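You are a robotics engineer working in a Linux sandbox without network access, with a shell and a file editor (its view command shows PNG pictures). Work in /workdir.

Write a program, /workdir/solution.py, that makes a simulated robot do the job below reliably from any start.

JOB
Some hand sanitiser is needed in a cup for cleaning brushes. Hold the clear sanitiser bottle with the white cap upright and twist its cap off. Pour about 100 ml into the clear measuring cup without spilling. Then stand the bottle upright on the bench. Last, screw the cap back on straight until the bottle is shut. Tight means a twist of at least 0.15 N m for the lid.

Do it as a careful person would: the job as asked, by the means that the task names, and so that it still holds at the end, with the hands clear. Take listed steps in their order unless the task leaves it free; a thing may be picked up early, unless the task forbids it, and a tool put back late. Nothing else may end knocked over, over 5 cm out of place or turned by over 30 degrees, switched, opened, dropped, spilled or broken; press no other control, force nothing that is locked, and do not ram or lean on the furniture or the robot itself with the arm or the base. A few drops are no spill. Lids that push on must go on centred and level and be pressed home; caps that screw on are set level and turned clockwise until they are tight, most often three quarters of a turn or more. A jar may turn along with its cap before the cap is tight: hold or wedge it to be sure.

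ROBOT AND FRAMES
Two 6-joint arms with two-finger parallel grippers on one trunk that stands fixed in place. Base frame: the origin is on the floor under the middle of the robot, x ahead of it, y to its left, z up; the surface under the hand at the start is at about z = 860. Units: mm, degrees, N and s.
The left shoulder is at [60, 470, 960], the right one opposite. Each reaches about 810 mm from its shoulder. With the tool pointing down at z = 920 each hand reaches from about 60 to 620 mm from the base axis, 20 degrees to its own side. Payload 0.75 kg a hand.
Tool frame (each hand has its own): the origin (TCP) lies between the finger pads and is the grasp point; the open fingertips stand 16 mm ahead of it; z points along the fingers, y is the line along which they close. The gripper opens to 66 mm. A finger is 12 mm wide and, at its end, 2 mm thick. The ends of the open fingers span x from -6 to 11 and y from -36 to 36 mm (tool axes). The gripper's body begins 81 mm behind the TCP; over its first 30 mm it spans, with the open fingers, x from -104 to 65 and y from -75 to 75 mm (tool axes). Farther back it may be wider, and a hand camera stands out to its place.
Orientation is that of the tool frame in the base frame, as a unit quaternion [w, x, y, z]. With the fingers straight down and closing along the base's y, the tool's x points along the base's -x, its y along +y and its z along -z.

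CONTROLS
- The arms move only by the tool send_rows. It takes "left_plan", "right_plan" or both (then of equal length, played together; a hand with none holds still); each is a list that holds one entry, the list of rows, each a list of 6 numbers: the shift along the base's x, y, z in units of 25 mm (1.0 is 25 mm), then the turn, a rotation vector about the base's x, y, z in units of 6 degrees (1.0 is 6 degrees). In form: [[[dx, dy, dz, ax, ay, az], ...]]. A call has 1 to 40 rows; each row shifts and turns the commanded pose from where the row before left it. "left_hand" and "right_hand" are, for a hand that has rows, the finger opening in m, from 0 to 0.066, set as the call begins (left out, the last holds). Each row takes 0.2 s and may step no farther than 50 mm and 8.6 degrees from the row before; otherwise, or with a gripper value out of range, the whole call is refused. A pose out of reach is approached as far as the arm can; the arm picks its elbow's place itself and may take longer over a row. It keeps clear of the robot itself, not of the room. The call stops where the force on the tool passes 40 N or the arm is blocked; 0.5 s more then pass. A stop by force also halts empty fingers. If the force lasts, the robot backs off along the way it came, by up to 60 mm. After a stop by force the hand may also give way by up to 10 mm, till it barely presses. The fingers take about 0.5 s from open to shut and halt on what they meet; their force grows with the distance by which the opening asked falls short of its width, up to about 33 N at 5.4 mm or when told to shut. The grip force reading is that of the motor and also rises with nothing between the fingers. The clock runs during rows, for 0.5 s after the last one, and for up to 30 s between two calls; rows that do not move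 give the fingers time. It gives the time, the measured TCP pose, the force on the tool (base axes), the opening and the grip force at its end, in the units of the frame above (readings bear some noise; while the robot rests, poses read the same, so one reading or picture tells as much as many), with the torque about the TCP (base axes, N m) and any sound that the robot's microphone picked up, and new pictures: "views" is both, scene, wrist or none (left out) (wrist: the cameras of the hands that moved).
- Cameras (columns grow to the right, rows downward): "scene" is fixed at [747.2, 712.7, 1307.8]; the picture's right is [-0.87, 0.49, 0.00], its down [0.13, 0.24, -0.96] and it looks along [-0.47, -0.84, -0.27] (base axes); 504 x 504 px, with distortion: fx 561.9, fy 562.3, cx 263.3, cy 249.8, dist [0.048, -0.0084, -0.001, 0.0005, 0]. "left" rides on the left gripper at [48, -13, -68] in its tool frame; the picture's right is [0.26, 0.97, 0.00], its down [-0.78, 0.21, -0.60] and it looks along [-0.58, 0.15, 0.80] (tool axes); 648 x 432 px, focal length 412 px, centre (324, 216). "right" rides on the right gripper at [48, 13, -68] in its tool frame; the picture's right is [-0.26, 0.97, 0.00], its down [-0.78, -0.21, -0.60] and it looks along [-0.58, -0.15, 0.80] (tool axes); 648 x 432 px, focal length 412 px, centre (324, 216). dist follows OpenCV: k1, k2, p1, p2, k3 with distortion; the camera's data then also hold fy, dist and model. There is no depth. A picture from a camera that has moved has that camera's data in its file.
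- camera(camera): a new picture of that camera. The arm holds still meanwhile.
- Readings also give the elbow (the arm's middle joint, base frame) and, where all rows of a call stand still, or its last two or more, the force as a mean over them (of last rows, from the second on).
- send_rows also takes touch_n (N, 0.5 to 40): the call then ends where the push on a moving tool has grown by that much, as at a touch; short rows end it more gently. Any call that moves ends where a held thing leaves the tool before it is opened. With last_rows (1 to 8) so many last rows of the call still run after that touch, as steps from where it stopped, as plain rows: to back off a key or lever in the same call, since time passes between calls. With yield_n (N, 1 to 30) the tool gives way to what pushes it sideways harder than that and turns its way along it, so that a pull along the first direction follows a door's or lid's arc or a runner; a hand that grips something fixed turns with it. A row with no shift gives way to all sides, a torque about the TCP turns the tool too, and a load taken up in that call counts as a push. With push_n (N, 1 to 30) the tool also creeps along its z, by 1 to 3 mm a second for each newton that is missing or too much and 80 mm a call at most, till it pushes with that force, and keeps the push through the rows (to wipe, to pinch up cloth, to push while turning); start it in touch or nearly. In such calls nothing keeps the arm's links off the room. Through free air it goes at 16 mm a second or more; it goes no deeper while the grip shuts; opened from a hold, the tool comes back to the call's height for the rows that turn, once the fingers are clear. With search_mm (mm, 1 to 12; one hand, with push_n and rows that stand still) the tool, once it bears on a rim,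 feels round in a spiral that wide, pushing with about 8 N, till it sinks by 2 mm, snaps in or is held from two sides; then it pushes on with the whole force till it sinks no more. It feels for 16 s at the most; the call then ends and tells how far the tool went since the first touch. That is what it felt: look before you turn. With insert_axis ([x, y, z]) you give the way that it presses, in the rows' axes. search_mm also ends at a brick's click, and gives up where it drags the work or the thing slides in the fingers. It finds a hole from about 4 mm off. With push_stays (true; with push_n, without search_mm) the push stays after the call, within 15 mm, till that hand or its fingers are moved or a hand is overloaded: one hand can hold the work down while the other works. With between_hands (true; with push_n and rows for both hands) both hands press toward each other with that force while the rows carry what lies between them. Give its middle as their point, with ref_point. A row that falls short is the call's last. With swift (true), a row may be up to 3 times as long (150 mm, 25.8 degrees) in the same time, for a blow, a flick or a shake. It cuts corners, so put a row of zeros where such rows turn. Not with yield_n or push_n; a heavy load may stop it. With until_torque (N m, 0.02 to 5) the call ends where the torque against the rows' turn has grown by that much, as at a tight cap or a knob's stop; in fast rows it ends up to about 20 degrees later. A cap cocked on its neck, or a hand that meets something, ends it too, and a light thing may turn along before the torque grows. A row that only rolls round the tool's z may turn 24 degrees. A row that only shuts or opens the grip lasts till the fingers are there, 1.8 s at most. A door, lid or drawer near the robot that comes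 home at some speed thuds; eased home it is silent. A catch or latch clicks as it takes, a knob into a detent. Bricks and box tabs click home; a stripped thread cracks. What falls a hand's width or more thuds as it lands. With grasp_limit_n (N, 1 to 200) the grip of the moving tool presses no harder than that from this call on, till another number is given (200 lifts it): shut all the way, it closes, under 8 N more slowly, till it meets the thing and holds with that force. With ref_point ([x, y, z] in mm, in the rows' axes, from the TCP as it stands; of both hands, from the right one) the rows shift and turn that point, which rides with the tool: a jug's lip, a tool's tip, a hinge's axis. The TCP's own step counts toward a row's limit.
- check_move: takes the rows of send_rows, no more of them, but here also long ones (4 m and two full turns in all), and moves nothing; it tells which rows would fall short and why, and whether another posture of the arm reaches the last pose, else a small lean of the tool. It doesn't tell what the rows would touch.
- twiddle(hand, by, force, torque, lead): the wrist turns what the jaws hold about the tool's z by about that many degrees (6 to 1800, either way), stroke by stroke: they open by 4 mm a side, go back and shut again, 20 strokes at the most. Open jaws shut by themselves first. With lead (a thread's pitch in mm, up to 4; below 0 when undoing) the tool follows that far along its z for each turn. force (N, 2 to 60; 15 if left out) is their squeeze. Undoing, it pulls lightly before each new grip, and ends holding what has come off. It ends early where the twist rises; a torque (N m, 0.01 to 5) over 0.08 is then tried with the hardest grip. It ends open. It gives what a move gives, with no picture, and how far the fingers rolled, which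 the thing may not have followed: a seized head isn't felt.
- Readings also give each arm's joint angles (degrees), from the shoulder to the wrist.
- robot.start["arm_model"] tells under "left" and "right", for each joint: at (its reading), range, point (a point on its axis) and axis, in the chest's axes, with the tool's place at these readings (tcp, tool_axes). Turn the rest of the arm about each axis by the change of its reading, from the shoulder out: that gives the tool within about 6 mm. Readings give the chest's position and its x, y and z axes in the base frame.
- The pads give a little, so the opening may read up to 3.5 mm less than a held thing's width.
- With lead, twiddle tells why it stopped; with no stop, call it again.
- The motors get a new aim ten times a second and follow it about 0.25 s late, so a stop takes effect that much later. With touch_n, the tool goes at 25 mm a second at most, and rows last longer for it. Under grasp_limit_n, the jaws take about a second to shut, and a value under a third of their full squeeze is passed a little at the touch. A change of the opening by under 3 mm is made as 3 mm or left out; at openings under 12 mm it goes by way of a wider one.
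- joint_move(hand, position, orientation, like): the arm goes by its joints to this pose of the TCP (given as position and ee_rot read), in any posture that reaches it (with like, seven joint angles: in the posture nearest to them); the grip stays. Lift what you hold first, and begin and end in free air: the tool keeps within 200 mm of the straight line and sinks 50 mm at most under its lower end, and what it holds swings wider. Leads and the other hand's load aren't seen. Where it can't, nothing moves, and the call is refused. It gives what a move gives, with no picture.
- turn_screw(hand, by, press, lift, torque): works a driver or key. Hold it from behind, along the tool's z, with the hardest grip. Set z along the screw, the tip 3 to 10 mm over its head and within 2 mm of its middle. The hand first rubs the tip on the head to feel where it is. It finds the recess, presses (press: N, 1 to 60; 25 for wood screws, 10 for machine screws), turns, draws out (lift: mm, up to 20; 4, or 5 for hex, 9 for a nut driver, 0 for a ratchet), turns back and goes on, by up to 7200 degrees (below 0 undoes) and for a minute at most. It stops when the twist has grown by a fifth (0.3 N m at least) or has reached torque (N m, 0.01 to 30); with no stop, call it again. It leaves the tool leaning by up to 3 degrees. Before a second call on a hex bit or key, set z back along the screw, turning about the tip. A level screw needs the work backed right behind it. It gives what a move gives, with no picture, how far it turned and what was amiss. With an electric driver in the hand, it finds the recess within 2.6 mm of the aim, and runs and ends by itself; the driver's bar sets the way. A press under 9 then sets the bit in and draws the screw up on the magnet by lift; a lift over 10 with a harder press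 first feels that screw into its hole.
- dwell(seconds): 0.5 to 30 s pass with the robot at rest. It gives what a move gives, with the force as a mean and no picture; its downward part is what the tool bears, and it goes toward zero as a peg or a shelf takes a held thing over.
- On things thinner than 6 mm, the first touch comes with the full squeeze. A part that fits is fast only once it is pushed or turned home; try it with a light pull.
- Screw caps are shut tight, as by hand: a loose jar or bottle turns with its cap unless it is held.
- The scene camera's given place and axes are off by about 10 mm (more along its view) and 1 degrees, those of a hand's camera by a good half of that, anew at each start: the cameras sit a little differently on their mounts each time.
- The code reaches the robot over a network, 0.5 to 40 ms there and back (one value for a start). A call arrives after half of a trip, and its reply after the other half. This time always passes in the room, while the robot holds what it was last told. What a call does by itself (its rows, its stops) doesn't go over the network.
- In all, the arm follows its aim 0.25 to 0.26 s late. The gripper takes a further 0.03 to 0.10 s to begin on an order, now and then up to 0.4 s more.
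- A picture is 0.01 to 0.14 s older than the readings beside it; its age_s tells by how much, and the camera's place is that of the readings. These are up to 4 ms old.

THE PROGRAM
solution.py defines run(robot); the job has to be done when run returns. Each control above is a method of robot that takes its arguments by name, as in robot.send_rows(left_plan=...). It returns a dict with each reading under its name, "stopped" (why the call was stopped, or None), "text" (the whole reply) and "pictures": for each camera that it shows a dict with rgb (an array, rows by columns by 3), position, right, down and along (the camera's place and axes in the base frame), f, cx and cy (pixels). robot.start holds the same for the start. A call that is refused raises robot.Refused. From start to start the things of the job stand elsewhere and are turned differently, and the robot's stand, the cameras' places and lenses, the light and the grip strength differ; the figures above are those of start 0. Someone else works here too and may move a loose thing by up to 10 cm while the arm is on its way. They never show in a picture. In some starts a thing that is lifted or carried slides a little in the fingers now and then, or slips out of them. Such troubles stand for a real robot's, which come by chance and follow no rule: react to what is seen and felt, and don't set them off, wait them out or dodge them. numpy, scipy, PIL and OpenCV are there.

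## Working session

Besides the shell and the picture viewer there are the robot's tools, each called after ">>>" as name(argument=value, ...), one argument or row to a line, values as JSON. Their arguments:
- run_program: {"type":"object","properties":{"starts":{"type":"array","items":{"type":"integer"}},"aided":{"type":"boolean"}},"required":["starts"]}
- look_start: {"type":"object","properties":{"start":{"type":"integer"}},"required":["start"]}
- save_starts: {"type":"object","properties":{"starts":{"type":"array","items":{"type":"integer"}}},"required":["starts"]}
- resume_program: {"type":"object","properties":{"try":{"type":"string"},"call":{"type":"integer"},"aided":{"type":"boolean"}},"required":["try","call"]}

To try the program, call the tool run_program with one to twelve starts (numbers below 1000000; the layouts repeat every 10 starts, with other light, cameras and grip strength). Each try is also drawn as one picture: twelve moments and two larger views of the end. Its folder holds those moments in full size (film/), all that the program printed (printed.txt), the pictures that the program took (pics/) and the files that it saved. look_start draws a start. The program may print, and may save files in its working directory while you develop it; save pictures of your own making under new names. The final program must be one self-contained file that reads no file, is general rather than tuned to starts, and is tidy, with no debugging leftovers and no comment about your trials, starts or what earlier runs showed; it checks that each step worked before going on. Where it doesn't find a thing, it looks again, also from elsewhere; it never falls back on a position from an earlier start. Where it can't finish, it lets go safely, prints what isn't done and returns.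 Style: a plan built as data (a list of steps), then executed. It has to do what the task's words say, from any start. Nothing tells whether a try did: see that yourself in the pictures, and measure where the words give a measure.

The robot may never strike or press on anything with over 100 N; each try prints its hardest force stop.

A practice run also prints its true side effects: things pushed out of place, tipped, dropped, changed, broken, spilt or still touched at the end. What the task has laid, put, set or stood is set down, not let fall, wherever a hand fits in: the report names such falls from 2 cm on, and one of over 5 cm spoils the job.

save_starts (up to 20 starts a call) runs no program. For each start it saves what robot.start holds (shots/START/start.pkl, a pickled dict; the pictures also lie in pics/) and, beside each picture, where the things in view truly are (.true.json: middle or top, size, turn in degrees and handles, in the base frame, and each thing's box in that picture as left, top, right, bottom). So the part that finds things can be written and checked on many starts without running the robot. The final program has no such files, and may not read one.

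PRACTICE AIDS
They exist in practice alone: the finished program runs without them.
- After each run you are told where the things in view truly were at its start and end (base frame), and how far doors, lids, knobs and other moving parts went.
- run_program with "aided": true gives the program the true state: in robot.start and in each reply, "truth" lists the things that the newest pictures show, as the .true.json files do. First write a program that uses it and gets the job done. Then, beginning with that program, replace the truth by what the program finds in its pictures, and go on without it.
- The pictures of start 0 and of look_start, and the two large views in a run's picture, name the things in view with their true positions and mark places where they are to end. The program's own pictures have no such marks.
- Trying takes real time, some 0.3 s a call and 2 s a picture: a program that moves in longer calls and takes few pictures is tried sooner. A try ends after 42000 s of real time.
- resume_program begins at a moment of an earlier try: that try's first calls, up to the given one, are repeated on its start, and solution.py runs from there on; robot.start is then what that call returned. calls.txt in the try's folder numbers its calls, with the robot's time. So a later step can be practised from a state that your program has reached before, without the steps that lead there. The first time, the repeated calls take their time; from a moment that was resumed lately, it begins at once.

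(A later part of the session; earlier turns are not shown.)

```bash
cd /workdir && sed -n 1130,1741p solution.py
```

```text
def choose_flight(hand, start, end, things, busy):
    """The poses, from above the start to above the end, through which an empty hand can swing clear of everything."""
    options = []
    for first, last, _ in grid([BENCH + 240, BENCH + 240, 0], [140, 140, 0], 70):
        for detour in ([], [mirrored(hand, PARKED)]):
            stops = [raised(start, first), *detour, raised(end, last)]
            legs = [by_joints(hand, a, b, 12) for a, b in zip(stops, stops[1:])]
            if all(leg is not None and leg[:, 2].min() > 24 for leg in legs):
                balls = np.concatenate([arm_balls(hand, q) for leg in legs for q in leg])
                room = min(room_to_things(balls, things), room_between(balls, busy), balls[:, 2].min() - BENCH - 40)
                length = (stops[0].p[2] + stops[-1].p[2]) / 10 + 40 * len(detour)
                options.append((cramped(room - 12, 58) + length, stops))
    return choose(options, "the %s arm has no clear way" % hand)[0]


# ---------------------------------------------------------------- the steps

# The right hand's stops on the survey, given like PARKED.
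SURVEY = np.array([(350, -430, 1190, 90, 90, -5), (360, -340, 1170, -15, 70, -80), (210, -320, 1210, -5, 85, -80),
                   (310, -350, 1180, 75, 35, 90), (280, -200, 1210, 50, 85, 70), (240, -160, 1180, 65, 70, 70)], float)
ELSEWHERE = np.array([25, -20, 0, -8, -4, 12], float)  # added to them for each further survey
MOVED = 15.0  # a thing found farther than this from its place has been moved
STRETCH = 70.0  # how far the bottle is carried between two looks at the grip
BODY_GAP = 42.0  # fingers that close farther than this are not on the bottle's body
FIRST_TILT, LAST_TILT = 66.0, 104.0
TIGHT = 0.22  # N m
LEAST_TURN = 200.0  # a cap that resists sooner is cocked

# Where the neck is taken to be, from where its ring is seen (in the helper's tool); one for each try.
SEAT_AIMS = ((0.3, 0, 0), (0.3, 0, 0), (-0.4, 0, 0), (0.9, 0, 0), (0.3, -0.8, 0), (0.3, 0.8, 0))


class Job:
    """What is known and what has been chosen so far."""

    def __init__(self, robot):
        self.rig = Rig(robot)
        self.surveys = 0
        self.bottle = self.cup = None  # their feet
        self.cap = None  # its top, while it lies on the bench
        self.capped = True
        self.shut = None  # height of the shut cap's top, as the helper sees it
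        self.spots, self.others = [], []
        self.holder = self.helper = None  # the hands for the bottle and for the cap
        self.spot = self.heading = None  # where and how the bottle is held for the helper
        self.relay = False  # whether the holder only brings it within the other hand's reach
        self.stuck = False  # whether these choices have turned out not to work
        self.in_hand = None  # the bottle's foot in the holder's tool
        self.pour_heading = self.pour_side = None
        self.watching = False  # whether the helper looks at the cup
        self.empty = None  # the helper's view of the empty cup
        self.poured = 0.0
        self.seat_aims = itertools.cycle(SEAT_AIMS)

    def clutter(self):
        """All that stands on the bench but the bottle and the cup."""
        others = [o for o in self.others if min(math.dist(o[:2], p[:2]) for p in (self.bottle, self.cup)) > 45]
        return others if self.cap is None else [cap_at(self.cap), *others]

    def things(self):
        """All that the bottle has to keep clear of."""
        return [cup_at(self.cup), *self.clutter()]

    def everything(self):
        return self.things() if self.holds_bottle() else [bottle_at(self.bottle), *self.things()]

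    def other_arm(self, hand):
        other = OTHER[hand]
        return arm_balls(other, self.rig.joints(other), laden=other == self.holder and self.holds_bottle())

    def holds_bottle(self):
        return self.in_hand is not None and 15 < self.rig.gap(self.holder) < 60

    def grips_bottle(self):
        """Whether the bottle is held and has neither slid nor swivelled far."""
        return self.holds_bottle() and self.in_hand.p[0] < GRIP_HEIGHT + 9 and abs(self.in_hand.R[2, 2]) < 0.2

    def holds_cap(self):
        return self.helper is not None and 21 < self.rig.gap(self.helper) < 31

    def pouring(self, tilt):
        return pouring(self.cup, self.pour_heading, self.pour_side, tilt, self.in_hand)

    def tilt(self):
        return angle_between(self.held_bottle().R[:, 2], UP)

    def held_bottle(self):
        return self.rig.pose(self.holder) * self.in_hand

    def see_grip(self):
        """Look how the bottle sits in the fingers now."""
        rig, hand = self.rig, self.holder
        if not self.holds_bottle():
            raise Trouble("the bottle has slipped out")
        if rig.gap(hand) < BODY_GAP:
            self.in_hand = Pose([RING_HEIGHT - 7, 0, 0], about_y(-90))  # it hangs by its ring
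        else:
            self.in_hand = bottle_in_hand(rig.look(hand), rig.pose(hand), self.in_hand) or self.in_hand

    def check_grip(self):
        self.see_grip()
        if not self.grips_bottle():
            raise Trouble("the bottle has slid in the fingers")

    def stands_on(self, spot):
        """Whether the last look at the grip showed the bottle upright on a spot."""
        foot = self.held_bottle().p
        return (self.rig.gap(self.holder) > BODY_GAP and self.tilt() < 4
                and math.dist(foot[:2], spot[:2]) < 12 and foot[2] < BENCH + 8)

    def bottle_stands(self):
        self.see_grip()
        return self.stands_on(self.spot)

    def see_cap(self):
        """Look how the cap sits in the fingers; returns the picture and the cap's top in the tool's frame."""
        view = self.rig.look(self.helper)
        held = cap_in_hand(view, self.rig.pose(self.helper)) if self.holds_cap() else None
        if held is None:
            raise Trouble("the cap is not seen in the fingers")
        return view, held

    def travel(self, hand, pose):
        """Take an empty hand to a pose, over everything on the bench."""
        start = self.rig.pose(hand)
        up, *stops = choose_flight(hand, start, pose, self.everything(), self.other_arm(hand))
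        if up.p[2] > start.p[2] + 5:
            self.rig.go(hand, up)
        for stop in stops:
            self.rig.swing(hand, stop)
        self.rig.go(hand, pose, rest=2)

    def park(self, hand):
        self.travel(hand, mirrored(hand, PARKED))

    def seek(self, hand, look, near, height):
        """Look for a thing, with its middle at that height, from one side after another."""
        target, busy = np.r_[near[:2], BENCH + height], self.other_arm(hand)
        camera = self.rig.calibration.camera(hand)
        options = best(lookouts(hand, camera, target, SEEKING, self.everything(), busy, busy), 40)
        if not options:
            raise NoWay("the %s hand cannot get a look at (%.0f, %.0f)" % (hand, near[0], near[1]))
        views = []
        while options and len(views) < 4:
            pose = options[0][1]
            options = [option for option in options if np.linalg.norm(option[1].p - pose.p) > 90]
            self.travel(hand, pose)
            views.append(self.rig.look(hand))
            found = locate(views, look, near, 70 + 60 * len(views))
            if found is not None:
                return found
        raise Trouble("it is not to be seen near (%.0f, %.0f)" % (near[0], near[1]))


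def on_bench(foot):
    return np.r_[foot[:2], BENCH]


def survey(job):
    rig = job.rig
    first = [rig.view_of(hand, rig.robot.start) for hand in SIDE if not job.surveys and "pictures" in rig.now]
    stops, views = (SURVEY + job.surveys * ELSEWHERE)[::-1 if job.surveys % 2 else 1], first
    job.surveys += 1
    for stop in stops:
        ways = {hand: by_joints(hand, rig.pose(hand), mirrored(hand, stop), 6) for hand in SIDE}
        rig.follow({hand: [forward(hand, q) for q in way[1:]] for hand, way in ways.items()}, 45, 8, rest=4)
        views += [rig.look(hand) for hand in SIDE]
    rig.calibration.add(views)
    if rig.calibration.solve() < 400:
        raise Trouble("the pictures share too little to calibrate the arms")
    found = [locate(views, look, np.array([480, 0, BENCH]), (260, 480)) for look in (SHUT_BOTTLE, CUP)]
    for name, foot in zip(("bottle", "cup"), found):
        if foot is None:
            raise Trouble("the %s is not to be seen" % name)
    job.bottle, job.cup = (on_bench(foot) for foot in found)
    job.spots, job.others = map_bench(views, found)


def share_work(job):
    cap = job.cap if job.poured > DOSE - LEEWAY else None
    job.holder, job.spot, job.heading, job.relay = choose_hands(
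        job.rig.calibration, job.bottle, job.cup, cap, job.clutter(), job.spots)
    job.helper, job.stuck = OTHER[job.holder], False


def rearrange(job):
    """Put everything down and share the work anew."""
    clear_helper(job)
    clear_holder(job)
    job.park(job.holder)
    share_work(job)


def release_bottle(job):
    if job.in_hand:
        job.bottle, job.in_hand = on_bench(job.held_bottle().p), None
    job.rig.fingers(job.holder, 66)


def back_off(job):
    """Open the holder's fingers and take them back and up from the bottle."""
    release_bottle(job)
    tool = job.rig.pose(job.holder)
    if tool.p[2] < BENCH + SHUT_HEIGHT and math.dist(tool.p[:2], job.bottle[:2]) < STAND_OFF + MOVED:
        above, behind, _ = approach(holding(job.bottle, heading_of(tool.R[:, 2])))
        job.rig.go(job.holder, raised(behind, tool.p[2]), above, shift=15)


def close_on_bottle(job, heading):
    rig, hand = job.rig, job.holder
    grip = holding(job.bottle, heading)
    rig.go(hand, grip, shift=10, rest=1)
    rig.settle(hand, grip, beside=2, height=4, tries=3)
    if not BODY_GAP < rig.fingers(hand, 0) < 60:
        raise Trouble("the fingers have missed the bottle")
    job.in_hand = rig.pose(hand).inverse() * Pose(job.bottle, about_z(heading))
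    job.see_grip()


def take_bottle(job):
    rig, hand = job.rig, job.holder
    back_off(job)
    clear_helper(job)
    before = job.bottle
    job.bottle = on_bench(job.seek(hand, SHUT_BOTTLE if job.capped else OPEN_BOTTLE, job.bottle, 110))
    if np.linalg.norm(job.bottle - before) > 2 * MOVED:
        raise NoWay("the bottle has been moved")
    held, planned = holding(job.spot, job.heading), job.heading - radial(hand, job.spot) + radial(hand, job.bottle)
    grips = ((cost + 0.05 * abs(h - planned) + carry(hand, holding(job.bottle, h), held, job.things())[0], h)
             for cost, h in grip_options(hand, job.bottle, job.things()))
    heading, = choose(grips, "there is no clear way to the bottle")
    job.travel(hand, approach(holding(job.bottle, heading))[0])
    for distance in (STAND_OFF, 55):
        rig.go(hand, holding(job.bottle - toward(heading) * distance, heading), shift=20, rest=2)
        seen = locate([rig.look(hand)], CAP_FROM_BELOW if job.capped else RING_FROM_BELOW, job.bottle, 110)
        if seen is None or np.linalg.norm(seen - job.bottle) > MOVED:
            raise Trouble("the bottle is not where it was")
        job.bottle = on_bench(seen)
    close_on_bottle(job, heading)


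def carry_bottle(job, end, checks=(Job.check_grip,)):
    """Lift the bottle a little and carry it upright till it is over a pose, with checks all the way."""
    rig, hand = job.rig, job.holder
    cost, (up, over, _) = carry(hand, rig.pose(hand), end, job.things())
    if not np.isfinite(cost):
        raise NoWay("there is no clear way to carry the bottle")
    lifted = raised(rig.pose(hand), BENCH + GRIP_HEIGHT + LOW_CARRY)
    way = [lifted] + densify([lifted, up, over], STRETCH, 25)
    if room_between(balls_along(hand, way, laden=True), job.other_arm(hand)) < 20:
        clear_helper(job)
    for pose in way:
        rig.go(hand, pose, shift=16, rest=1)
        for check in checks:
            check(job)


def rest_bottle(job, keep=0.0):
    """Lower the held bottle till the bench bears it."""
    floor = job.rig.pose(job.holder).p[2] - job.held_bottle().p[2] + BENCH
    if abs(job.rig.lower(job.holder, floor, keep)) >= 12:
        raise Trouble("the bottle does not come down on the bench")


def set_bottle_down(job, spot):
    """Lower the bottle, truly upright, on a spot about under it and open the fingers."""
    rig, hand = job.rig, job.holder
    if not job.stands_on(spot):
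        bottle = job.held_bottle()
        above = Pose(spot + UP * 12, align(bottle.R[:, 2], UP) @ bottle.R) * job.in_hand.inverse()
        rig.go(hand, raised(above, rig.pose(hand).p[2] - 20), above, shift=12, rest=1)
        rig.settle(hand, above, beside=4, height=12, tilt=1, tries=3)
        rest_bottle(job)
        job.see_grip()
        if job.tilt() > 6 or job.held_bottle().p[2] > BENCH + 10:
            raise Trouble("the bottle does not stand flat")
    release_bottle(job)


def set_bottle_down_here(job):
    right_bottle(job)
    job.see_grip()
    spot = on_bench(job.held_bottle().p)
    if not job.stands_on(spot):
        spot = choose_rest(job.holder, spot, heading_of(job.rig.pose(job.holder).R[:, 2]), job.things())
    set_bottle_down(job, spot)


def close_again(job, heading):
    """Grip the bottle that stands between the open fingers."""
    seen = locate([job.rig.look(job.holder)], RING_FROM_BELOW, job.bottle, 16)
    job.bottle = job.bottle if seen is None else on_bench(seen)
    close_on_bottle(job, heading)


def grip_bottle(job):
    """Take the bottle; one that has slid in the fingers is first put down."""
    if job.holds_bottle():
        set_bottle_down_here(job)
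        close_again(job, heading_of(job.rig.pose(job.holder).R[:, 2]))
    else:
        take_bottle(job)


def stand_bottle(job):
    """Have the bottle stand on its spot, with the holder pressing it lightly on the bench."""
    right_bottle(job)
    if not job.bottle_stands():
        carry_bottle(job, holding(job.spot, job.heading))
        set_bottle_down(job, job.spot)
        close_again(job, job.heading)
    rest_bottle(job, keep=6)


def close_on_cap(job, pose):
    """From a little above a pose on the cap, centre the helper on it and grip it. Returns where its top was."""
    rig, hand = job.rig, job.helper
    view = rig.look(hand)
    top = locate([view], CAP_TOP, pose.p - UP * CAP_GRIP, 110)
    if top is None or math.dist(top[:2], pose.p[:2]) > MOVED:
        if job.cap is None and job.shut and locate([view], RING_FROM_ABOVE, job.bottle, 25) is not None:
            job.capped = False  # the neck is bare, so the cap is sought on the helper's side of the bottle
            job.cap = job.bottle - toward(radial(hand, job.bottle)) * 130 + UP * CAP_HEIGHT
        raise Trouble("the cap is not where it was")
    pose = Pose(top, pose.R) * Pose([-1, 0, -CAP_GRIP])
    rig.go(hand, pose.shifted(UP * 20), pose, shift=7, rest=1)
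    rig.settle(hand, pose, beside=1.2, height=1.8, tries=4)
    rig.fingers(hand, 0)
    if not job.holds_cap():
        raise Trouble("the fingers have missed the cap")
    return top


def grip_cap_on_neck(job, roll):
    job.rig.fingers(job.helper, 66)
    pose = over_cap(job.helper, job.bottle + UP * SHUT_HEIGHT, roll)
    job.travel(job.helper, pose.shifted(UP * 38))
    top = close_on_cap(job, pose)
    job.shut = job.shut or top[2]


def twist_cap_off(job):
    rig, hand = job.rig, job.helper
    grip_cap_on_neck(job, WOUND_UP)
    rig.screw(hand, -WOUND_UP, 8.2)
    if not job.holds_cap():
        raise Trouble("the fingers have slipped off the cap")
    apart = rig.pose(hand).p[2] - rig.pose(job.holder).p[2]
    rig.go(hand, rig.pose(hand).shifted(UP * 22), shift=6, rest=1)
    if rig.pose(hand).p[2] - rig.pose(job.holder).p[2] < apart + 7:
        raise Trouble("the cap is still on its thread")
    job.capped = False
    rig.go(hand, raised(rig.pose(hand), job.shut + CAP_GRIP + CAP_LIFT), shift=10)


def level_cap(job, held, top):
    """The helper's pose that holds the cap level with its top there."""
    cap = job.rig.pose(job.helper) * held
    return Pose(top, align(cap.R[:, 2], UP) @ cap.R) * held.inverse()


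def find_cap(job):
    job.rig.fingers(job.helper, 66)
    job.cap = job.seek(job.helper, CAP_TOP, np.r_[job.cap[:2], BENCH + CAP_HEIGHT], CAP_HEIGHT)


def lay_cap_down(job):
    """Lay the held cap on the bench; one that has got there by itself is only looked for."""
    rig, hand = job.rig, job.helper
    if job.cap is not None:
        return find_cap(job)
    pose = choose_cap_place(hand, job.bottle, job.cup, job.spots, job.everything(), job.other_arm(hand))
    rig.go(hand, raised(pose, rig.pose(hand).p[2]), pose.shifted(UP * 25), rest=1)
    _, held = job.see_cap()
    above = level_cap(job, held, pose.p + UP * 10)
    rig.settle(hand, above, beside=5, height=20, tilt=2.5, tries=2)
    if abs(rig.lower(hand, above.p[2] - 10 - CAP_GRIP)) > 9:
        raise Trouble("the cap does not come down on the bench")
    job.cap = (rig.pose(hand) * held).p
    rig.fingers(hand, 66)
    rig.go(hand, rig.pose(hand).shifted(UP * 60), shift=15, rest=2)
    seen = locate([rig.look(hand)], CAP_TOP, job.cap, 110)
    job.cap = job.cap if seen is None else seen


def watch_cup(job):
    rig, hand = job.rig, job.helper
    right_bottle(job)
    job.empty = None
    for _ in range(3):
        plans = pour_plans(job.holder, rig.calibration.camera(hand), rig.pose(job.holder), job.cup, job.clutter())
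        job.pour_heading, job.pour_side, pose = choose(plans, "there is no clear way to pour and to watch the cup")
        job.travel(hand, pose)
        before, seen = job.cup, locate([rig.look(hand)], CUP, job.cup, 130)
        job.cup = on_bench(job.seek(hand, CUP, job.cup, 50) if seen is None else seen)
        job.watching = seen is not None and np.linalg.norm(job.cup - before) < MOVED
        if job.watching:
            return
    raise Trouble("the cup cannot be kept in view")


def see_cup(job):
    """The helper's view of the cup, which has to stand where it stood, and its foot in that view."""
    view = job.rig.look(job.helper)
    seen = locate([view], CUP, job.cup, 8)
    job.watching = seen is not None and np.linalg.norm(seen - job.cup) < MOVED
    if not job.watching:
        raise Trouble("the cup is not where it was")
    return view, seen


def check_cup(job):
    """Look at the cup unless the holder is in the way."""
    eye = job.rig.pose(job.helper).to_world(job.rig.calibration.camera(job.helper).p)
    if room_between(line_of_sight(eye, job.cup + UP * 45), job.other_arm(job.helper)) > 15:
        see_cup(job)


def tip(job, tilt, pace=5.0, **options):
    """Tip the bottle, with its lip over the cup, from where it is to another tilt."""
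    tilts = np.linspace(job.tilt(), tilt, math.ceil(abs(tilt - job.tilt()) / pace + 1e-6) + 1)[1:]
    job.rig.go(job.holder, *[job.pouring(t) for t in tilts], rotation=pace + 1, **options)


def right_bottle(job):
    if job.holds_bottle() and abs(job.rig.pose(job.holder).R[2, 1]) > 0.3:
        tip(job, 0, rest=1)


def dose(job, cup, tilt):
    """Tip further, slowly, till the cup is about to hold its dose; then stop the flow and read the still cup."""
    rig, rate, blind = job.rig, 0.0, 0
    time, seen = rig.now["t"], job.poured > 0
    while job.poured + 0.8 * rate < DOSE - 3 and tilt < LAST_TILT and blind < 3:
        wanted = 9.0 if job.poured < 0.7 * DOSE else 5.0
        tilt += np.clip(0.5 + 0.1 * (wanted - rate), -0.5, 0.8 if seen else 1.3)
        rig.go(job.holder, job.pouring(tilt), rest=1)
        reading = read_cup(rig.look(job.helper), job.empty, cup, job.poured - 10)
        blind = blind + 1 if reading is None and seen else 0
        if reading is not None:
            rate = max(0.0, 0.4 * rate + 0.6 * (reading - job.poured) / (rig.now["t"] - time))
            job.poured, time, seen = reading, rig.now["t"], True
    tip(job, tilt - 12, pace=4, rest=8)
    reading = read_cup(rig.look(job.helper), job.empty, cup, job.poured - 20)
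    if reading is None:
        raise Trouble("the level in the cup cannot be read")
    job.poured = reading
    return tilt


def pour(job):
    right_bottle(job)
    carry_bottle(job, job.pouring(0), (Job.check_grip, check_cup))
    for tilt in (28, 55):
        tip(job, tilt, rest=1)
        job.check_grip()
    tip(job, FIRST_TILT, pace=3)
    job.rig.settle(job.holder, job.pouring(FIRST_TILT), beside=3, height=4, tilt=1, tries=2)
    view, cup = see_cup(job)
    job.empty, tilt = view if job.poured == 0 else job.empty, FIRST_TILT
    for _ in range(6):
        tilt = dose(job, cup, tilt) - 2
        if job.poured > DOSE - 8 or tilt > LAST_TILT - 3:
            break
        tip(job, tilt, pace=2.5)
    right_bottle(job)
    if job.poured < DOSE - LEEWAY:
        raise Trouble("the cup holds only %.0f ml" % job.poured)


def pick_cap_up(job):
    rig, hand = job.rig, job.helper
    find_cap(job)
    pose, = choose(cap_ways(hand, job.cap, job.everything(), job.other_arm(hand)), "there is no clear way to the cap")
    job.travel(hand, pose.shifted(UP * 38))
    close_on_cap(job, pose)
    job.cap = None
    rig.go(hand, raised(rig.pose(hand), job.shut + CAP_GRIP + CAP_LIFT), shift=20)


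def take_cap(job):
    """Get the cap into the helper's fingers, off the bottle unless it is known to lie on the bench."""
    if job.cap is not None:
        pick_cap_up(job)
    elif job.capped or not job.holds_cap():
        twist_cap_off(job)


def seat_cap(job):
    """Set the held cap level on the neck, lined up with it in one picture that shows both."""
    rig, hand = job.rig, job.helper
    foot = job.bottle + UP * (job.shut - BENCH - SHUT_HEIGHT)
    over = over_cap(hand, foot + UP * (SHUT_HEIGHT + CAP_LIFT), -WOUND_UP)
    rig.go(hand, raised(rig.pose(hand), over.p[2]), shift=15)
    rig.go(hand, *[forward(hand, q) for q in by_joints(hand, rig.pose(hand), over, 6)[1:]], rotation=8, rest=1)
    rig.settle(hand, over, beside=3, height=5, tries=2)
    view, held = job.see_cap()
    foot = locate([view], RING_FROM_ABOVE, foot, 25, rise=1)
    if foot is None:
        raise Trouble("the neck is not to be seen")
    mouth = foot + over.R @ next(job.seat_aims) + UP * BOTTLE_HEIGHT
    ready = level_cap(job, held, mouth + UP * (CAP_HEIGHT + 5))
    rig.go(hand, ready, shift=8, rest=1)
    rig.settle(hand, ready, beside=0.7, height=3, tries=8)
    floor = ready.p[2] - (ready * held).p[2] + job.shut + SEATED
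    proud = rig.lower(hand, floor, keep=5)
    if abs(proud) > 4:
        raise Trouble("the cap does not sink onto the neck")
    job.capped = True


def tighten_cap(job):
    """Turn the seated cap till it has resisted twice at the same place. Returns how far it has turned."""
    rig, hand = job.rig, job.helper
    resisted = turned = 0
    for _ in range(8):
        if rig.joints(hand)[5] > WOUND_UP - 25 or not job.holds_cap():
            grip_cap_on_neck(job, 0)
        before = rig.joints(hand)[5]
        stopped = rig.screw(hand, min(WOUND_UP, before + 60) if resisted else WOUND_UP, 4 if resisted else 8.2,
                            until_torque=TIGHT)["stopped"] or ""
        stroke = rig.joints(hand)[5] - before
        resisted, turned = ("torque" in stopped) * (1 + resisted * (stroke < 25)), turned + stroke
        if resisted == 2:
            return turned
    raise Trouble("the cap does not get tight")


def screw_cap_on(job):
    rig, hand = job.rig, job.helper
    seat_cap(job)
    if tighten_cap(job) < LEAST_TURN:
        raise Trouble("the cap sits cocked")
    rig.fingers(hand, 66)
    rig.go(hand, raised(rig.pose(hand), job.shut + CAP_GRIP + 38), shift=10, rest=2)
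    top = locate([rig.look(hand)], CAP_TOP, np.r_[job.bottle[:2], job.shut], 25, rise=10)
    if top is None or top[2] > job.shut + 6:
        raise Trouble("the cap is not seen to be down on the neck")


def clear_helper(job):
    if job.holds_cap() and not job.capped:
        job.rig.go(job.helper, raised(job.rig.pose(job.helper), job.shut + CAP_GRIP + CAP_LIFT), shift=15)
        lay_cap_down(job)
    job.watching = False
    job.rig.fingers(job.helper, 66)
    job.park(job.helper)


def clear_holder(job):
    if job.holds_bottle():
        set_bottle_down_here(job)
    back_off(job)


# ---------------------------------------------------------------- the plan

# A step is tried so many times. Before each try, whatever it needs and does not have is remedied.
Step = collections.namedtuple("Step", "name action needs tries")
Need = collections.namedtuple("Need", "met remedy")

CLEAR_WAYS = Need(lambda job: not job.stuck, rearrange)
POURING_HAND = Need(lambda job: not (job.stuck or job.relay), rearrange)
BOTTLE_HELD = Need(Job.grips_bottle, grip_bottle)
BOTTLE_STANDING = Need(Job.bottle_stands, stand_bottle)
CAP_OFF = Need(lambda job: not job.capped and (job.cap is not None or job.holds_cap()), take_cap)
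CAP_HELD = Need(lambda job: not job.capped and job.holds_cap(), take_cap)
CUP_IN_VIEW = Need(lambda job: job.watching, watch_cup)

PLAN = [
    Step("find the bottle and the cup", survey, (), 3),
    Step("share the work between the hands", share_work, (), 2),
    Step("take the bottle", take_bottle, (CLEAR_WAYS,), 6),
    Step("stand the bottle where both hands reach it", stand_bottle, (CLEAR_WAYS, BOTTLE_HELD), 6),
    Step("twist the cap off", take_cap, (POURING_HAND, BOTTLE_HELD, BOTTLE_STANDING), 6),
    Step("lay the cap down", lay_cap_down, (CAP_OFF,), 5),
    Step("pour %.0f ml" % DOSE, pour, (CLEAR_WAYS, BOTTLE_HELD, CUP_IN_VIEW), 8),
    Step("stand the bottle on the bench", stand_bottle, (CLEAR_WAYS, BOTTLE_HELD), 6),
    Step("screw the cap on", screw_cap_on, (CLEAR_WAYS, BOTTLE_HELD, BOTTLE_STANDING, CAP_HELD), 12),
]
LETTING_GO = [
    Step("take the cap's hand away", clear_helper, (), 2),
    Step("take the bottle's hand away", clear_holder, (), 3),
]


def attempt(job, step):
    """Whether the step has worked within its tries."""
    for _ in range(step.tries):
        try:
            for need in step.needs:
                if not need.met(job):
                    need.remedy(job)
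            step.action(job)
            return True
        except Exception as trouble:  # whatever it is, the hands still have to let go in the end
            print("Trying to %s: %s." % (step.name, trouble))
            job.stuck = isinstance(trouble, NoWay)
    return False


def run(robot):
    job = Job(robot)
    left = list(PLAN)
    while left and attempt(job, left[0]):
        left.pop(0)
    if job.holder:
        left += [step for step in LETTING_GO if not attempt(job, step)]
    undone = [step.name for step in left] + ["stop pouring in time"] * int(job.poured > DOSE + LEEWAY)
    print("The cup reads %.0f ml of the %.0f wanted." % (job.poured, DOSE))
    print("Not done: %s." % "; ".join(undone) if undone else "All steps are done.")
```

>>> run_program(
  starts=[41,42,45,46],
)

```text
start 41: the program ran to its end; ended at 254 s after 235 calls; force stops 0; side effects: none; picture: runs/014_start41/film.png
truly, at the start (base frame, mm): sanitiser bottle middle [553.0, -86.0, 949.0], turned 78.0 degrees; mixing cup middle [563.0, 51.0, 908.0], turned 9.0 degrees; pouring bench top [700.0, 150.0, 860.0], turned -90.0 degrees; lid middle [553.0, -86.0, 1033.0], turned 78.0 degrees; sponge middle [580.0, -610.0, 876.0]
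truly, at the end (base frame, mm): sanitiser bottle middle [329.0, 100.0, 949.0], turned 99.0 degrees; mixing cup middle [563.0, 51.0, 908.0], turned 9.0 degrees; lid middle [329.0, 100.0, 1033.0], turned 146.0 degrees
truly, parts that move: turntable dial turns from 0 (shut) to 120 (open) degrees: 0 at the start, 0 to 0 on the way, 0 at the end; pouring turntable plate turns from 0 (shut) to 360 (open) degrees: -0 at the start, -0 to -0 on the way, -0 at the end; pouring bench b one drawer slides from 0 (shut) to 400 (open) mm: 0 at the start, 0 to 0 on the way, 0 at the end; pink paint pump slides from 0 (shut) to 22 (open) mm: -0 at the start, -0 to -0 on the way, -0 at the end; pouring bench b two drawer slides from 0 (shut) to 400 (open) mm: 0 at the start, 0 to 0 on the way, 0 at the end
Trying to stand the bottle where both hands reach it: the bottle has slid in the fingers.
The cup reads 117 ml of the 100 wanted.
Not done: stop pouring in time.

start 42: the program ran to its end; ended at 253 s after 224 calls; force stops 0; side effects: none; picture: runs/014_start42/film.png
truly, at the start (base frame, mm): sanitiser bottle middle [489.0, -224.0, 949.0], turned -110.0 degrees; mixing cup middle [459.0, 133.0, 908.0], turned -71.0 degrees; pouring bench top [700.0, 200.0, 860.0], turned -90.0 degrees; lid middle [489.0, -224.0, 1033.0], turned -110.0 degrees; mixing cup middle [590.0, 426.0, 908.0], turned 90.0 degrees
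truly, at the end (base frame, mm): sanitiser bottle middle [337.0, 104.0, 949.0], turned -82.0 degrees; mixing cup middle [459.0, 133.0, 908.0], turned -71.0 degrees; pouring bench top [700.0, 200.0, 860.0], turned -90.0 degrees; lid middle [337.0, 104.0, 1034.0], turned -34.0 degrees; mixing cup middle [590.0, 426.0, 908.0], turned 90.0 degrees
truly, parts that move: turntable dial turns from 0 (shut) to 120 (open) degrees: 0 at the start, 0 to 0 on the way, 0 at the end; pouring turntable plate turns from 0 (shut) to 360 (open) degrees: -0 at the start, -0 to -0 on the way, -0 at the end; pouring bench b one drawer slides from 0 (shut) to 400 (open) mm: 0 at the start, 0 to 0 on the way, 0 at the end; pouring bench b two drawer slides from 0 (shut) to 400 (open) mm: 0 at the start, 0 to 0 on the way, 0 at the end
Trying to stand the bottle where both hands reach it: the bottle has slid in the fingers.
The cup reads 103 ml of the 100 wanted.
All steps are done.

start 45: the program ran to its end; ended at 233 s after 209 calls; force stops 0; side effects: none; picture: runs/014_start45/film.png
truly, at the start (base frame, mm): sanitiser bottle middle [362.0, -104.0, 949.0], turned 109.0 degrees; mixing cup middle [391.0, 157.0, 908.0], turned -154.0 degrees; pouring bench top [650.0, 100.0, 860.0], turned -90.0 degrees; lid middle [362.0, -104.0, 1033.0], turned 109.0 degrees; mixing cup middle [434.0, 370.0, 908.0], turned 90.0 degrees
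truly, at the end (base frame, mm): sanitiser bottle middle [301.0, 69.0, 949.0], turned 121.0 degrees; mixing cup middle [391.0, 157.0, 908.0], turned -154.0 degrees; lid middle [301.0, 69.0, 1033.0], turned 171.0 degrees; mixing cup middle [434.0, 370.0, 908.0], turned 90.0 degrees
truly, parts that move: turntable dial turns from 0 (shut) to 120 (open) degrees: 0 at the start, 0 to 0 on the way, 0 at the end; pouring bench b one drawer slides from 0 (shut) to 400 (open) mm: 0 at the start, 0 to 0 on the way, 0 at the end; pouring turntable plate turns from 0 (shut) to 360 (open) degrees: -0 at the start, -0 to -0 on the way, -0 at the end
The cup reads 93 ml of the 100 wanted.
All steps are done.

start 46: the program ran to its end; ended at 239 s after 214 calls; force stops 0; side effects: none; picture: runs/014_start46/film.png
truly, at the start (base frame, mm): sanitiser bottle middle [446.0, 4.0, 949.0], turned -161.0 degrees; mixing cup middle [593.0, 183.0, 908.0], turned 158.0 degrees; pouring bench top [650.0, 200.0, 860.0], turned -90.0 degrees; lid middle [446.0, 4.0, 1033.0], turned -161.0 degrees
truly, at the end (base frame, mm): sanitiser bottle middle [296.0, -70.0, 949.0], turned 180.0 degrees; mixing cup middle [593.0, 183.0, 908.0], turned 158.0 degrees; pouring bench top [650.0, 200.0, 860.0], turned -90.0 degrees; lid middle [296.0, -70.0, 1034.0], turned -128.0 degrees; cat figure middle [596.0, -419.0, 934.0], turned -104.0 degrees
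truly, parts that move: pouring turntable plate turns from 0 (shut) to 360 (open) degrees: -0 at the start, -0 to -0 on the way, -0 at the end; turntable dial turns from 0 (shut) to 120 (open) degrees: 0 at the start, 0 to 0 on the way, 0 at the end; pink paint pump slides from 0 (shut) to 22 (open) mm: -0 at the start, -0 to -0 on the way, -0 at the end; pouring bench b one drawer slides from 0 (shut) to 400 (open) mm: 0 at the start, 0 to 0 on the way, 0 at the end; pouring bench c one drawer slides from 0 (shut) to 400 (open) mm: 0 at the start, 0 to 0 on the way, 0 at the end
The cup reads 98 ml of the 100 wanted.
All steps are done.
```

View /workdir/runs/014_start41/film.png

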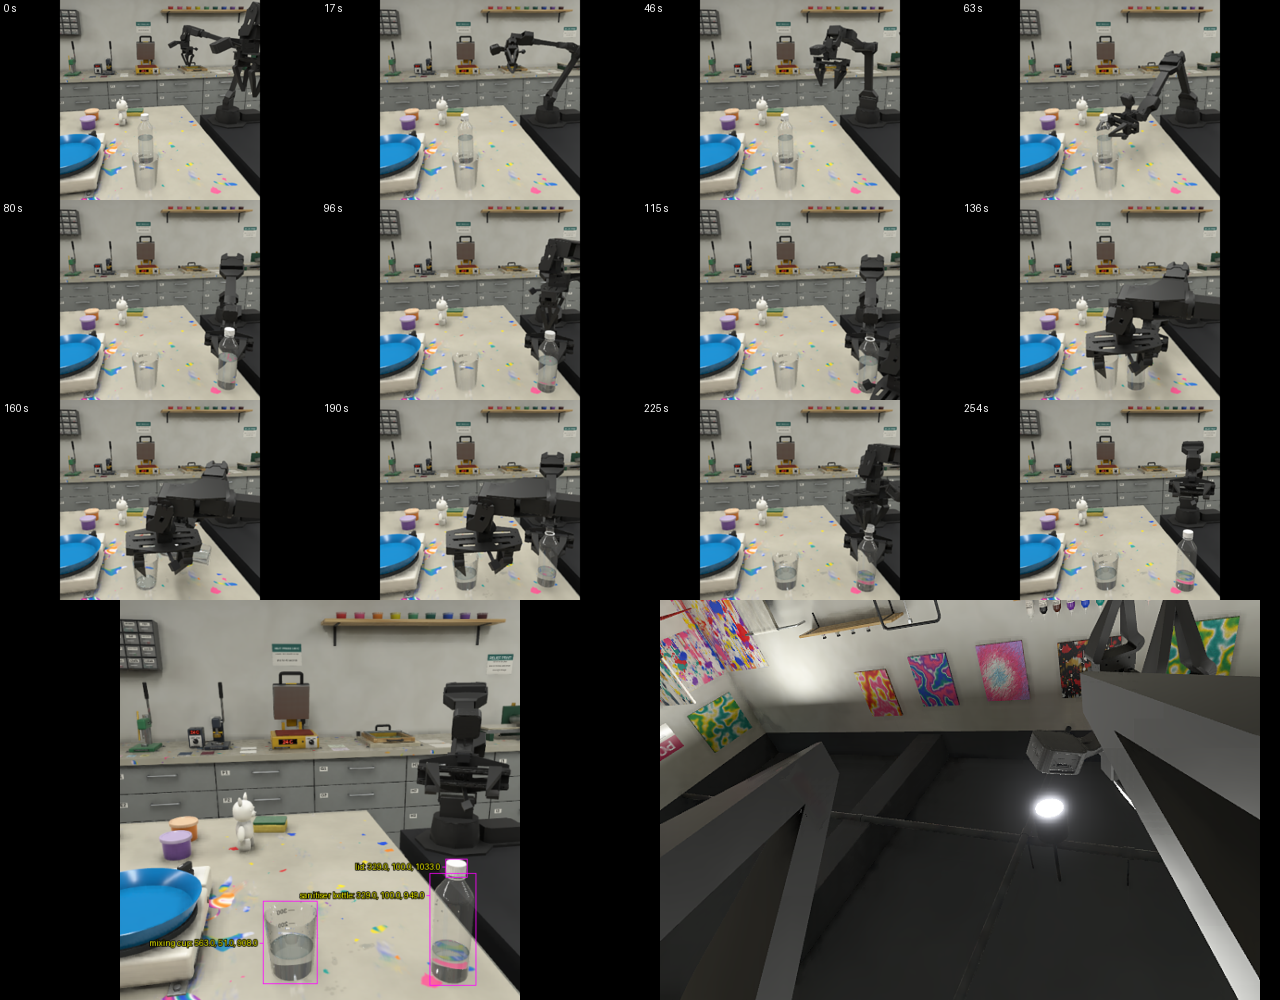

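```bash
cd /workdir && ls runs/014_start41 runs/014_start41/film; ls runs/014_start41/pics | wc -l; ls runs/014_start41/pics | tr '\n' ' ' | cut -c1-3000; echo; cut -c1-150 runs/014_start41/calls.txt | sed -n 95,190p
```

```text
runs/014_start41:
calls.txt
film
film.png
pics
printed.txt
solution.py

runs/014_start41/film:
00_0s.png
01_17s.png
02_46s.png
03_63s.png
04_80s.png
05_96s.png
06_115s.png
07_136s.png
08_160s.png
09_190s.png
10_225s.png
11_254s.png
192
000_left.json 000_left.png 000_right.json 000_right.png 000_scene.json 000_scene.png 003_left.json 003_left.png 004_right.json 004_right.png 006_left.json 006_left.png 007_right.json 007_right.png 010_left.json 010_left.png 011_right.json 011_right.png 014_left.json 014_left.png 015_right.json 015_right.png 017_left.json 017_left.png 018_right.json 018_right.png 021_left.json 021_left.png 022_right.json 022_right.png 031_right.json 031_right.png 036_right.json 036_right.png 038_right.json 038_right.png 042_right.json 042_right.png 043_right.json 043_right.png 045_right.json 045_right.png 046_right.json 046_right.png 049_right.json 049_right.png 053_right.json 053_right.png 054_right.json 054_right.png 057_right.json 057_right.png 059_right.json 059_right.png 061_right.json 061_right.png 063_right.json 063_right.png 066_right.json 066_right.png 068_right.json 068_right.png 070_right.json 070_right.png 076_right.json 076_right.png 078_right.json 078_right.png 083_right.json 083_right.png 088_right.json 088_right.png 093_left.json 093_left.png 102_left.json 102_left.png 109_left.json 109_left.png 114_left.json 114_left.png 116_right.json 116_right.png 117_left.json 117_left.png 119_right.json 119_right.png 120_left.json 120_left.png 122_right.json 122_right.png 123_left.json 123_left.png 125_right.json 125_right.png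 126_left.json 126_left.png 129_right.json 129_right.png 130_left.json 130_left.png 132_right.json 132_right.png 134_right.json 134_right.png 136_left.json 136_left.png 138_left.json 138_left.png 141_left.json 141_left.png 143_left.json 143_left.png 145_left.json 145_left.png 147_left.json 147_left.png 149_left.json 149_left.png 151_left.json 151_left.png 153_left.json 153_left.png 155_left.json 155_left.png 158_left.json 158_left.png 160_left.json 160_left.png 162_left.json 162_left.png 164_left.json 164_left.png 166_left.json 166_left.png 168_left.json 168_left.png 170_left.json 170_left.png 172_left.json 172_left.png 175_left.json 175_left.png 177_left.json 177_left.png 179_left.json 179_left.png 181_left.json 181_left.png 184_left.json 184_left.png 186_left.json 186_left.png 189_left.json 189_left.png 191_left.json 191_left.png 193_left.json 193_left.png 195_left.json 195_left.png 197_left.json 197_left.png 200_right.json 200_right.png 202_right.json 202_right.png 204_right.json 204_right.png 206_right.json 206_right.png 208_right.json 208_right.png 210_right.json 210_right.png 217_right.json 217_right.png 219_right.json 219_right.png 223_right.json 223_right.png 228_right.json 228_right.png 232_left.json 232_left.png 235_left.json 235_left.png 243_left.json 243_left.png 258_left.json 258_left.png 262_right.json 262_right.png 

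95 128.3 s camera
96 129.6 s send_rows
97 129.6 s camera
98 129.8 s camera
99 130.8 s send_rows
100 130.8 s camera
101 131.1 s camera
102 132.6 s send_rows
103 132.6 s camera
104 132.8 s camera
105 134.3 s send_rows
106 134.3 s camera
107 134.6 s camera
108 136.2 s send_rows
109 136.2 s camera
110 136.4 s camera
111 138.3 s send_rows
112 138.3 s camera
113 140.5 s send_rows
114 140.5 s camera
115 142.1 s send_rows
116 142.1 s camera
117 143.0 s send_rows
118 143.0 s camera
119 144.0 s send_rows
120 144.0 s camera
121 145.0 s send_rows
122 145.0 s camera
123 146.0 s send_rows
124 146.0 s camera
125 147.0 s send_rows
126 147.0 s camera
127 148.0 s send_rows
128 148.0 s camera
129 149.0 s send_rows
130 149.0 s camera
131 150.0 s send_rows
132 150.0 s camera
133 151.0 s send_rows
134 151.0 s camera
135 151.9 s send_rows
136 151.9 s camera
137 152.9 s send_rows
138 152.9 s camera
139 153.9 s send_rows
140 153.9 s camera
141 154.9 s send_rows
142 154.9 s camera
143 155.9 s send_rows
144 155.9 s camera
145 156.9 s send_rows
146 156.9 s camera
147 157.9 s send_rows
148 157.9 s camera
149 158.9 s send_rows
150 158.9 s camera
151 160.0 s send_rows
152 160.0 s camera
153 160.9 s send_rows
154 160.9 s camera
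155 161.9 s send_rows
156 162.0 s camera
157 164.8 s send_rows
158 164.8 s camera
159 166.4 s send_rows
160 167.3 s send_rows
161 167.3 s camera
162 168.3 s send_rows
163 168.3 s camera
164 169.3 s send_rows
165 169.3 s camera
166 170.3 s send_rows
167 170.3 s camera
168 171.3 s send_rows
169 171.3 s camera
170 172.3 s send_rows
171 172.3 s camera
172 175.3 s send_rows
173 175.3 s camera
174 179.5 s send_rows
175 179.5 s camera
176 180.7 s send_rows
177 180.7 s camera
178 181.9 s send_rows
179 181.9 s camera
180 183.6 s send_rows
181 183.6 s camera
182 185.4 s send_rows
183 185.4 s camera
184 187.2 s send_rows
185 187.2 s camera
186 188.7 s send_rows
187 189.6 s send_rows
188 191.3 s send_rows
189 192.4 s send_rows
190 193.1 s send_rows
```

```bash
cd /workdir && cat > t42.py <<'EOF'
import sys, glob, json, cv2, numpy as np
d, hand, a, b = sys.argv[1], sys.argv[2], int(sys.argv[3]), int(sys.argv[4])
x0, y0, w, h = [int(v) for v in sys.argv[5:9]]
sc = float(sys.argv[9]) if len(sys.argv) > 9 else 1
ims = []
for f in sorted(glob.glob(d + '/pics/*_%s.png' % hand)):
    n = int(f.split('/')[-1][:3])
    if a <= n <= b:
        im = cv2.imread(f)[y0:y0 + h, x0:x0 + w]
        im = cv2.resize(im, None, fx=sc, fy=sc, interpolation=cv2.INTER_CUBIC)
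        cv2.putText(im, str(n), (3, 14), 0, 0.5, (0, 0, 255), 1)
        ims.append(im)
cols = max(1, int(1600 // (w * sc)))
while len(ims) % cols: ims.append(np.zeros_like(ims[0]))
cv2.imwrite('view/a.png', np.vstack([np.hstack(ims[i:i + cols]) for i in range(0, len(ims), cols)]))
EOF
python3 t42.py runs/014_start41 left 136 197 220 70 220 240 1; cat runs/014_start41/pics/197_left.json; cat t29.py | head -60
```

```text
{"position": [523.3, 280.8, 1059.9], "right": [0.9519, 0.2811, -0.1212], "down": [0.246, -0.4667, 0.8495], "along": [0.1823, -0.8385, -0.5135], "f": 412.0, "cx": 324.0, "cy": 216.0, "age_s": 0.096}import sys,re
from dv import *
ims=[];lab=[]
for name in runs(sys.argv[1]):
    O=open(f'runs/{name}/out.txt').read().split('\n'); st=[l for l in O if ' still ' in l]
    if not st: continue
    R=Run(name); n=int(st[-1].split()[0]); v=R.view(n)
    l=[l for l in O if "['CUP']" in l and int(l.split()[0])<n][-1]; cup=np.array(re.findall(r'\[([-\d. ]+)\]',l)[0].split(),float)
    im=crop(v,cup+UP*45,100,130,3); ims.append(im); lab.append(name[-2:]+' '+st[-1].split()[-1][:5])
out(ims,5,lab)
```

View /workdir/view/a.png

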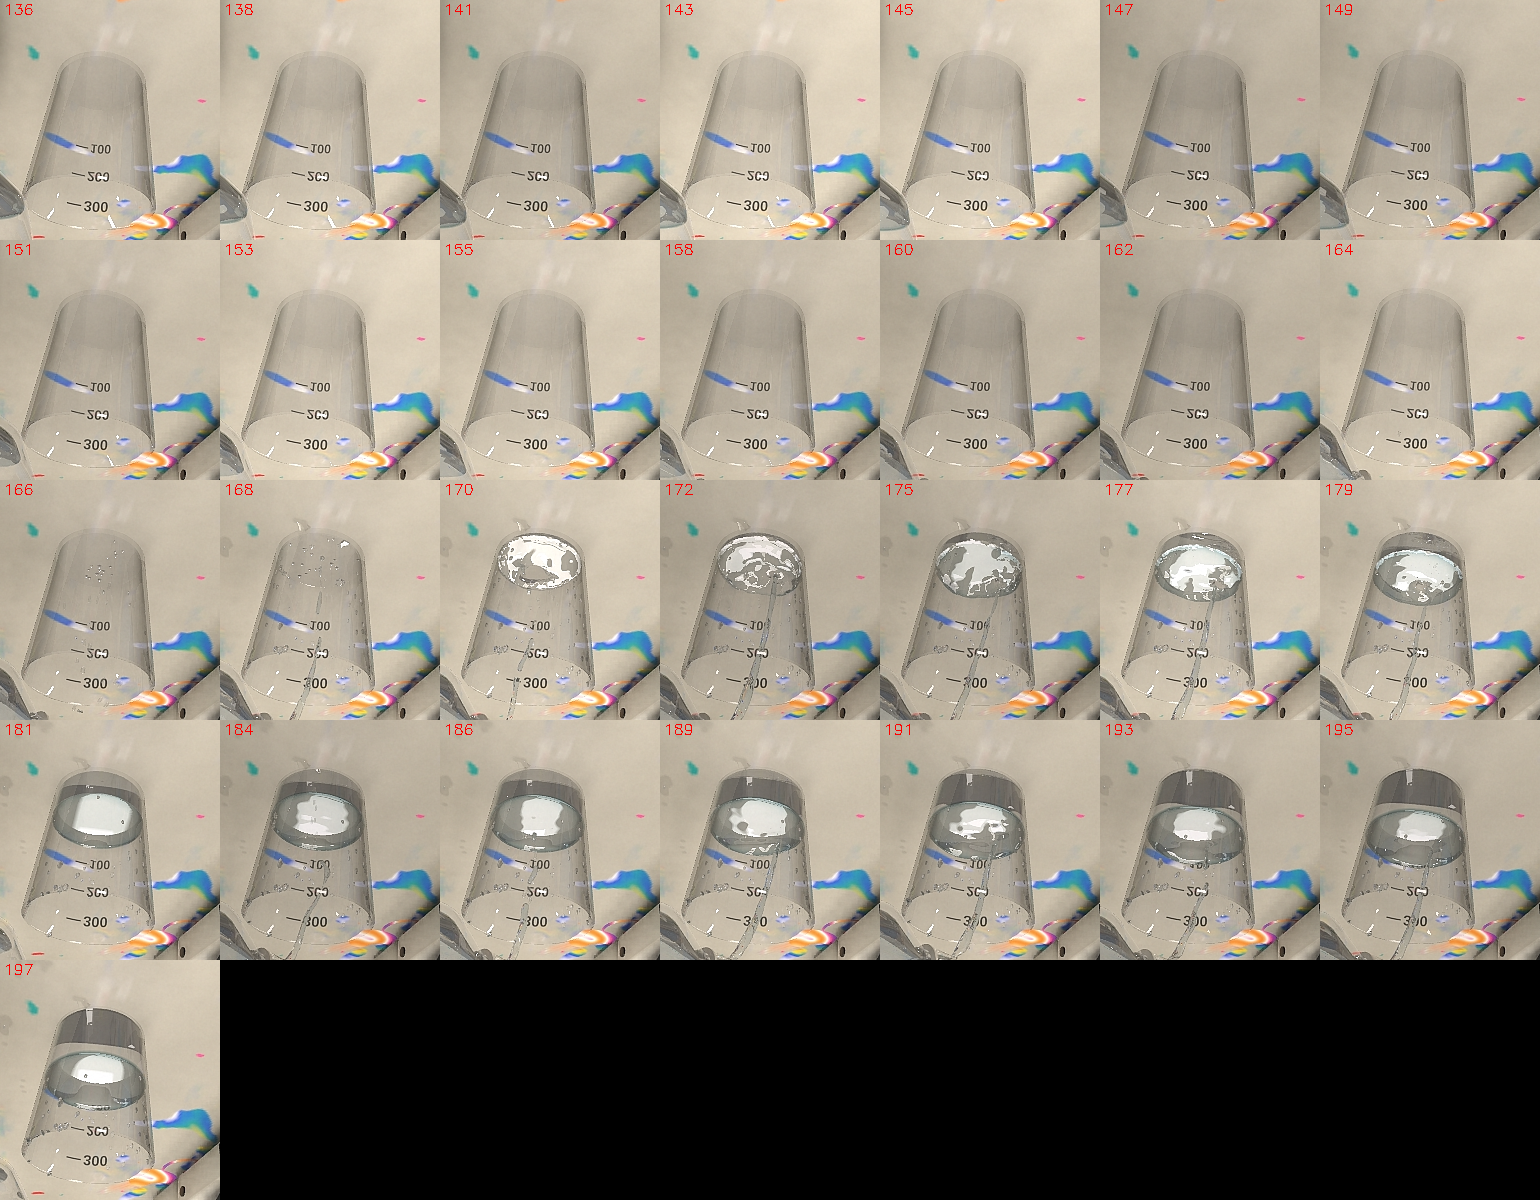

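>>> save_starts(
  starts=[40,41,42,45,46],
)

```text
shots/40: start.pkl, pics/000_scene.true.json, pics/000_right.true.json, pics/000_left.true.json
shots/41: start.pkl, pics/000_scene.true.json, pics/000_right.true.json, pics/000_left.true.json
shots/42: start.pkl, pics/000_scene.true.json, pics/000_right.true.json, pics/000_left.true.json
shots/45: start.pkl, pics/000_scene.true.json, pics/000_right.true.json, pics/000_left.true.json
shots/46: start.pkl, pics/000_scene.true.json, pics/000_right.true.json, pics/000_left.true.json
```

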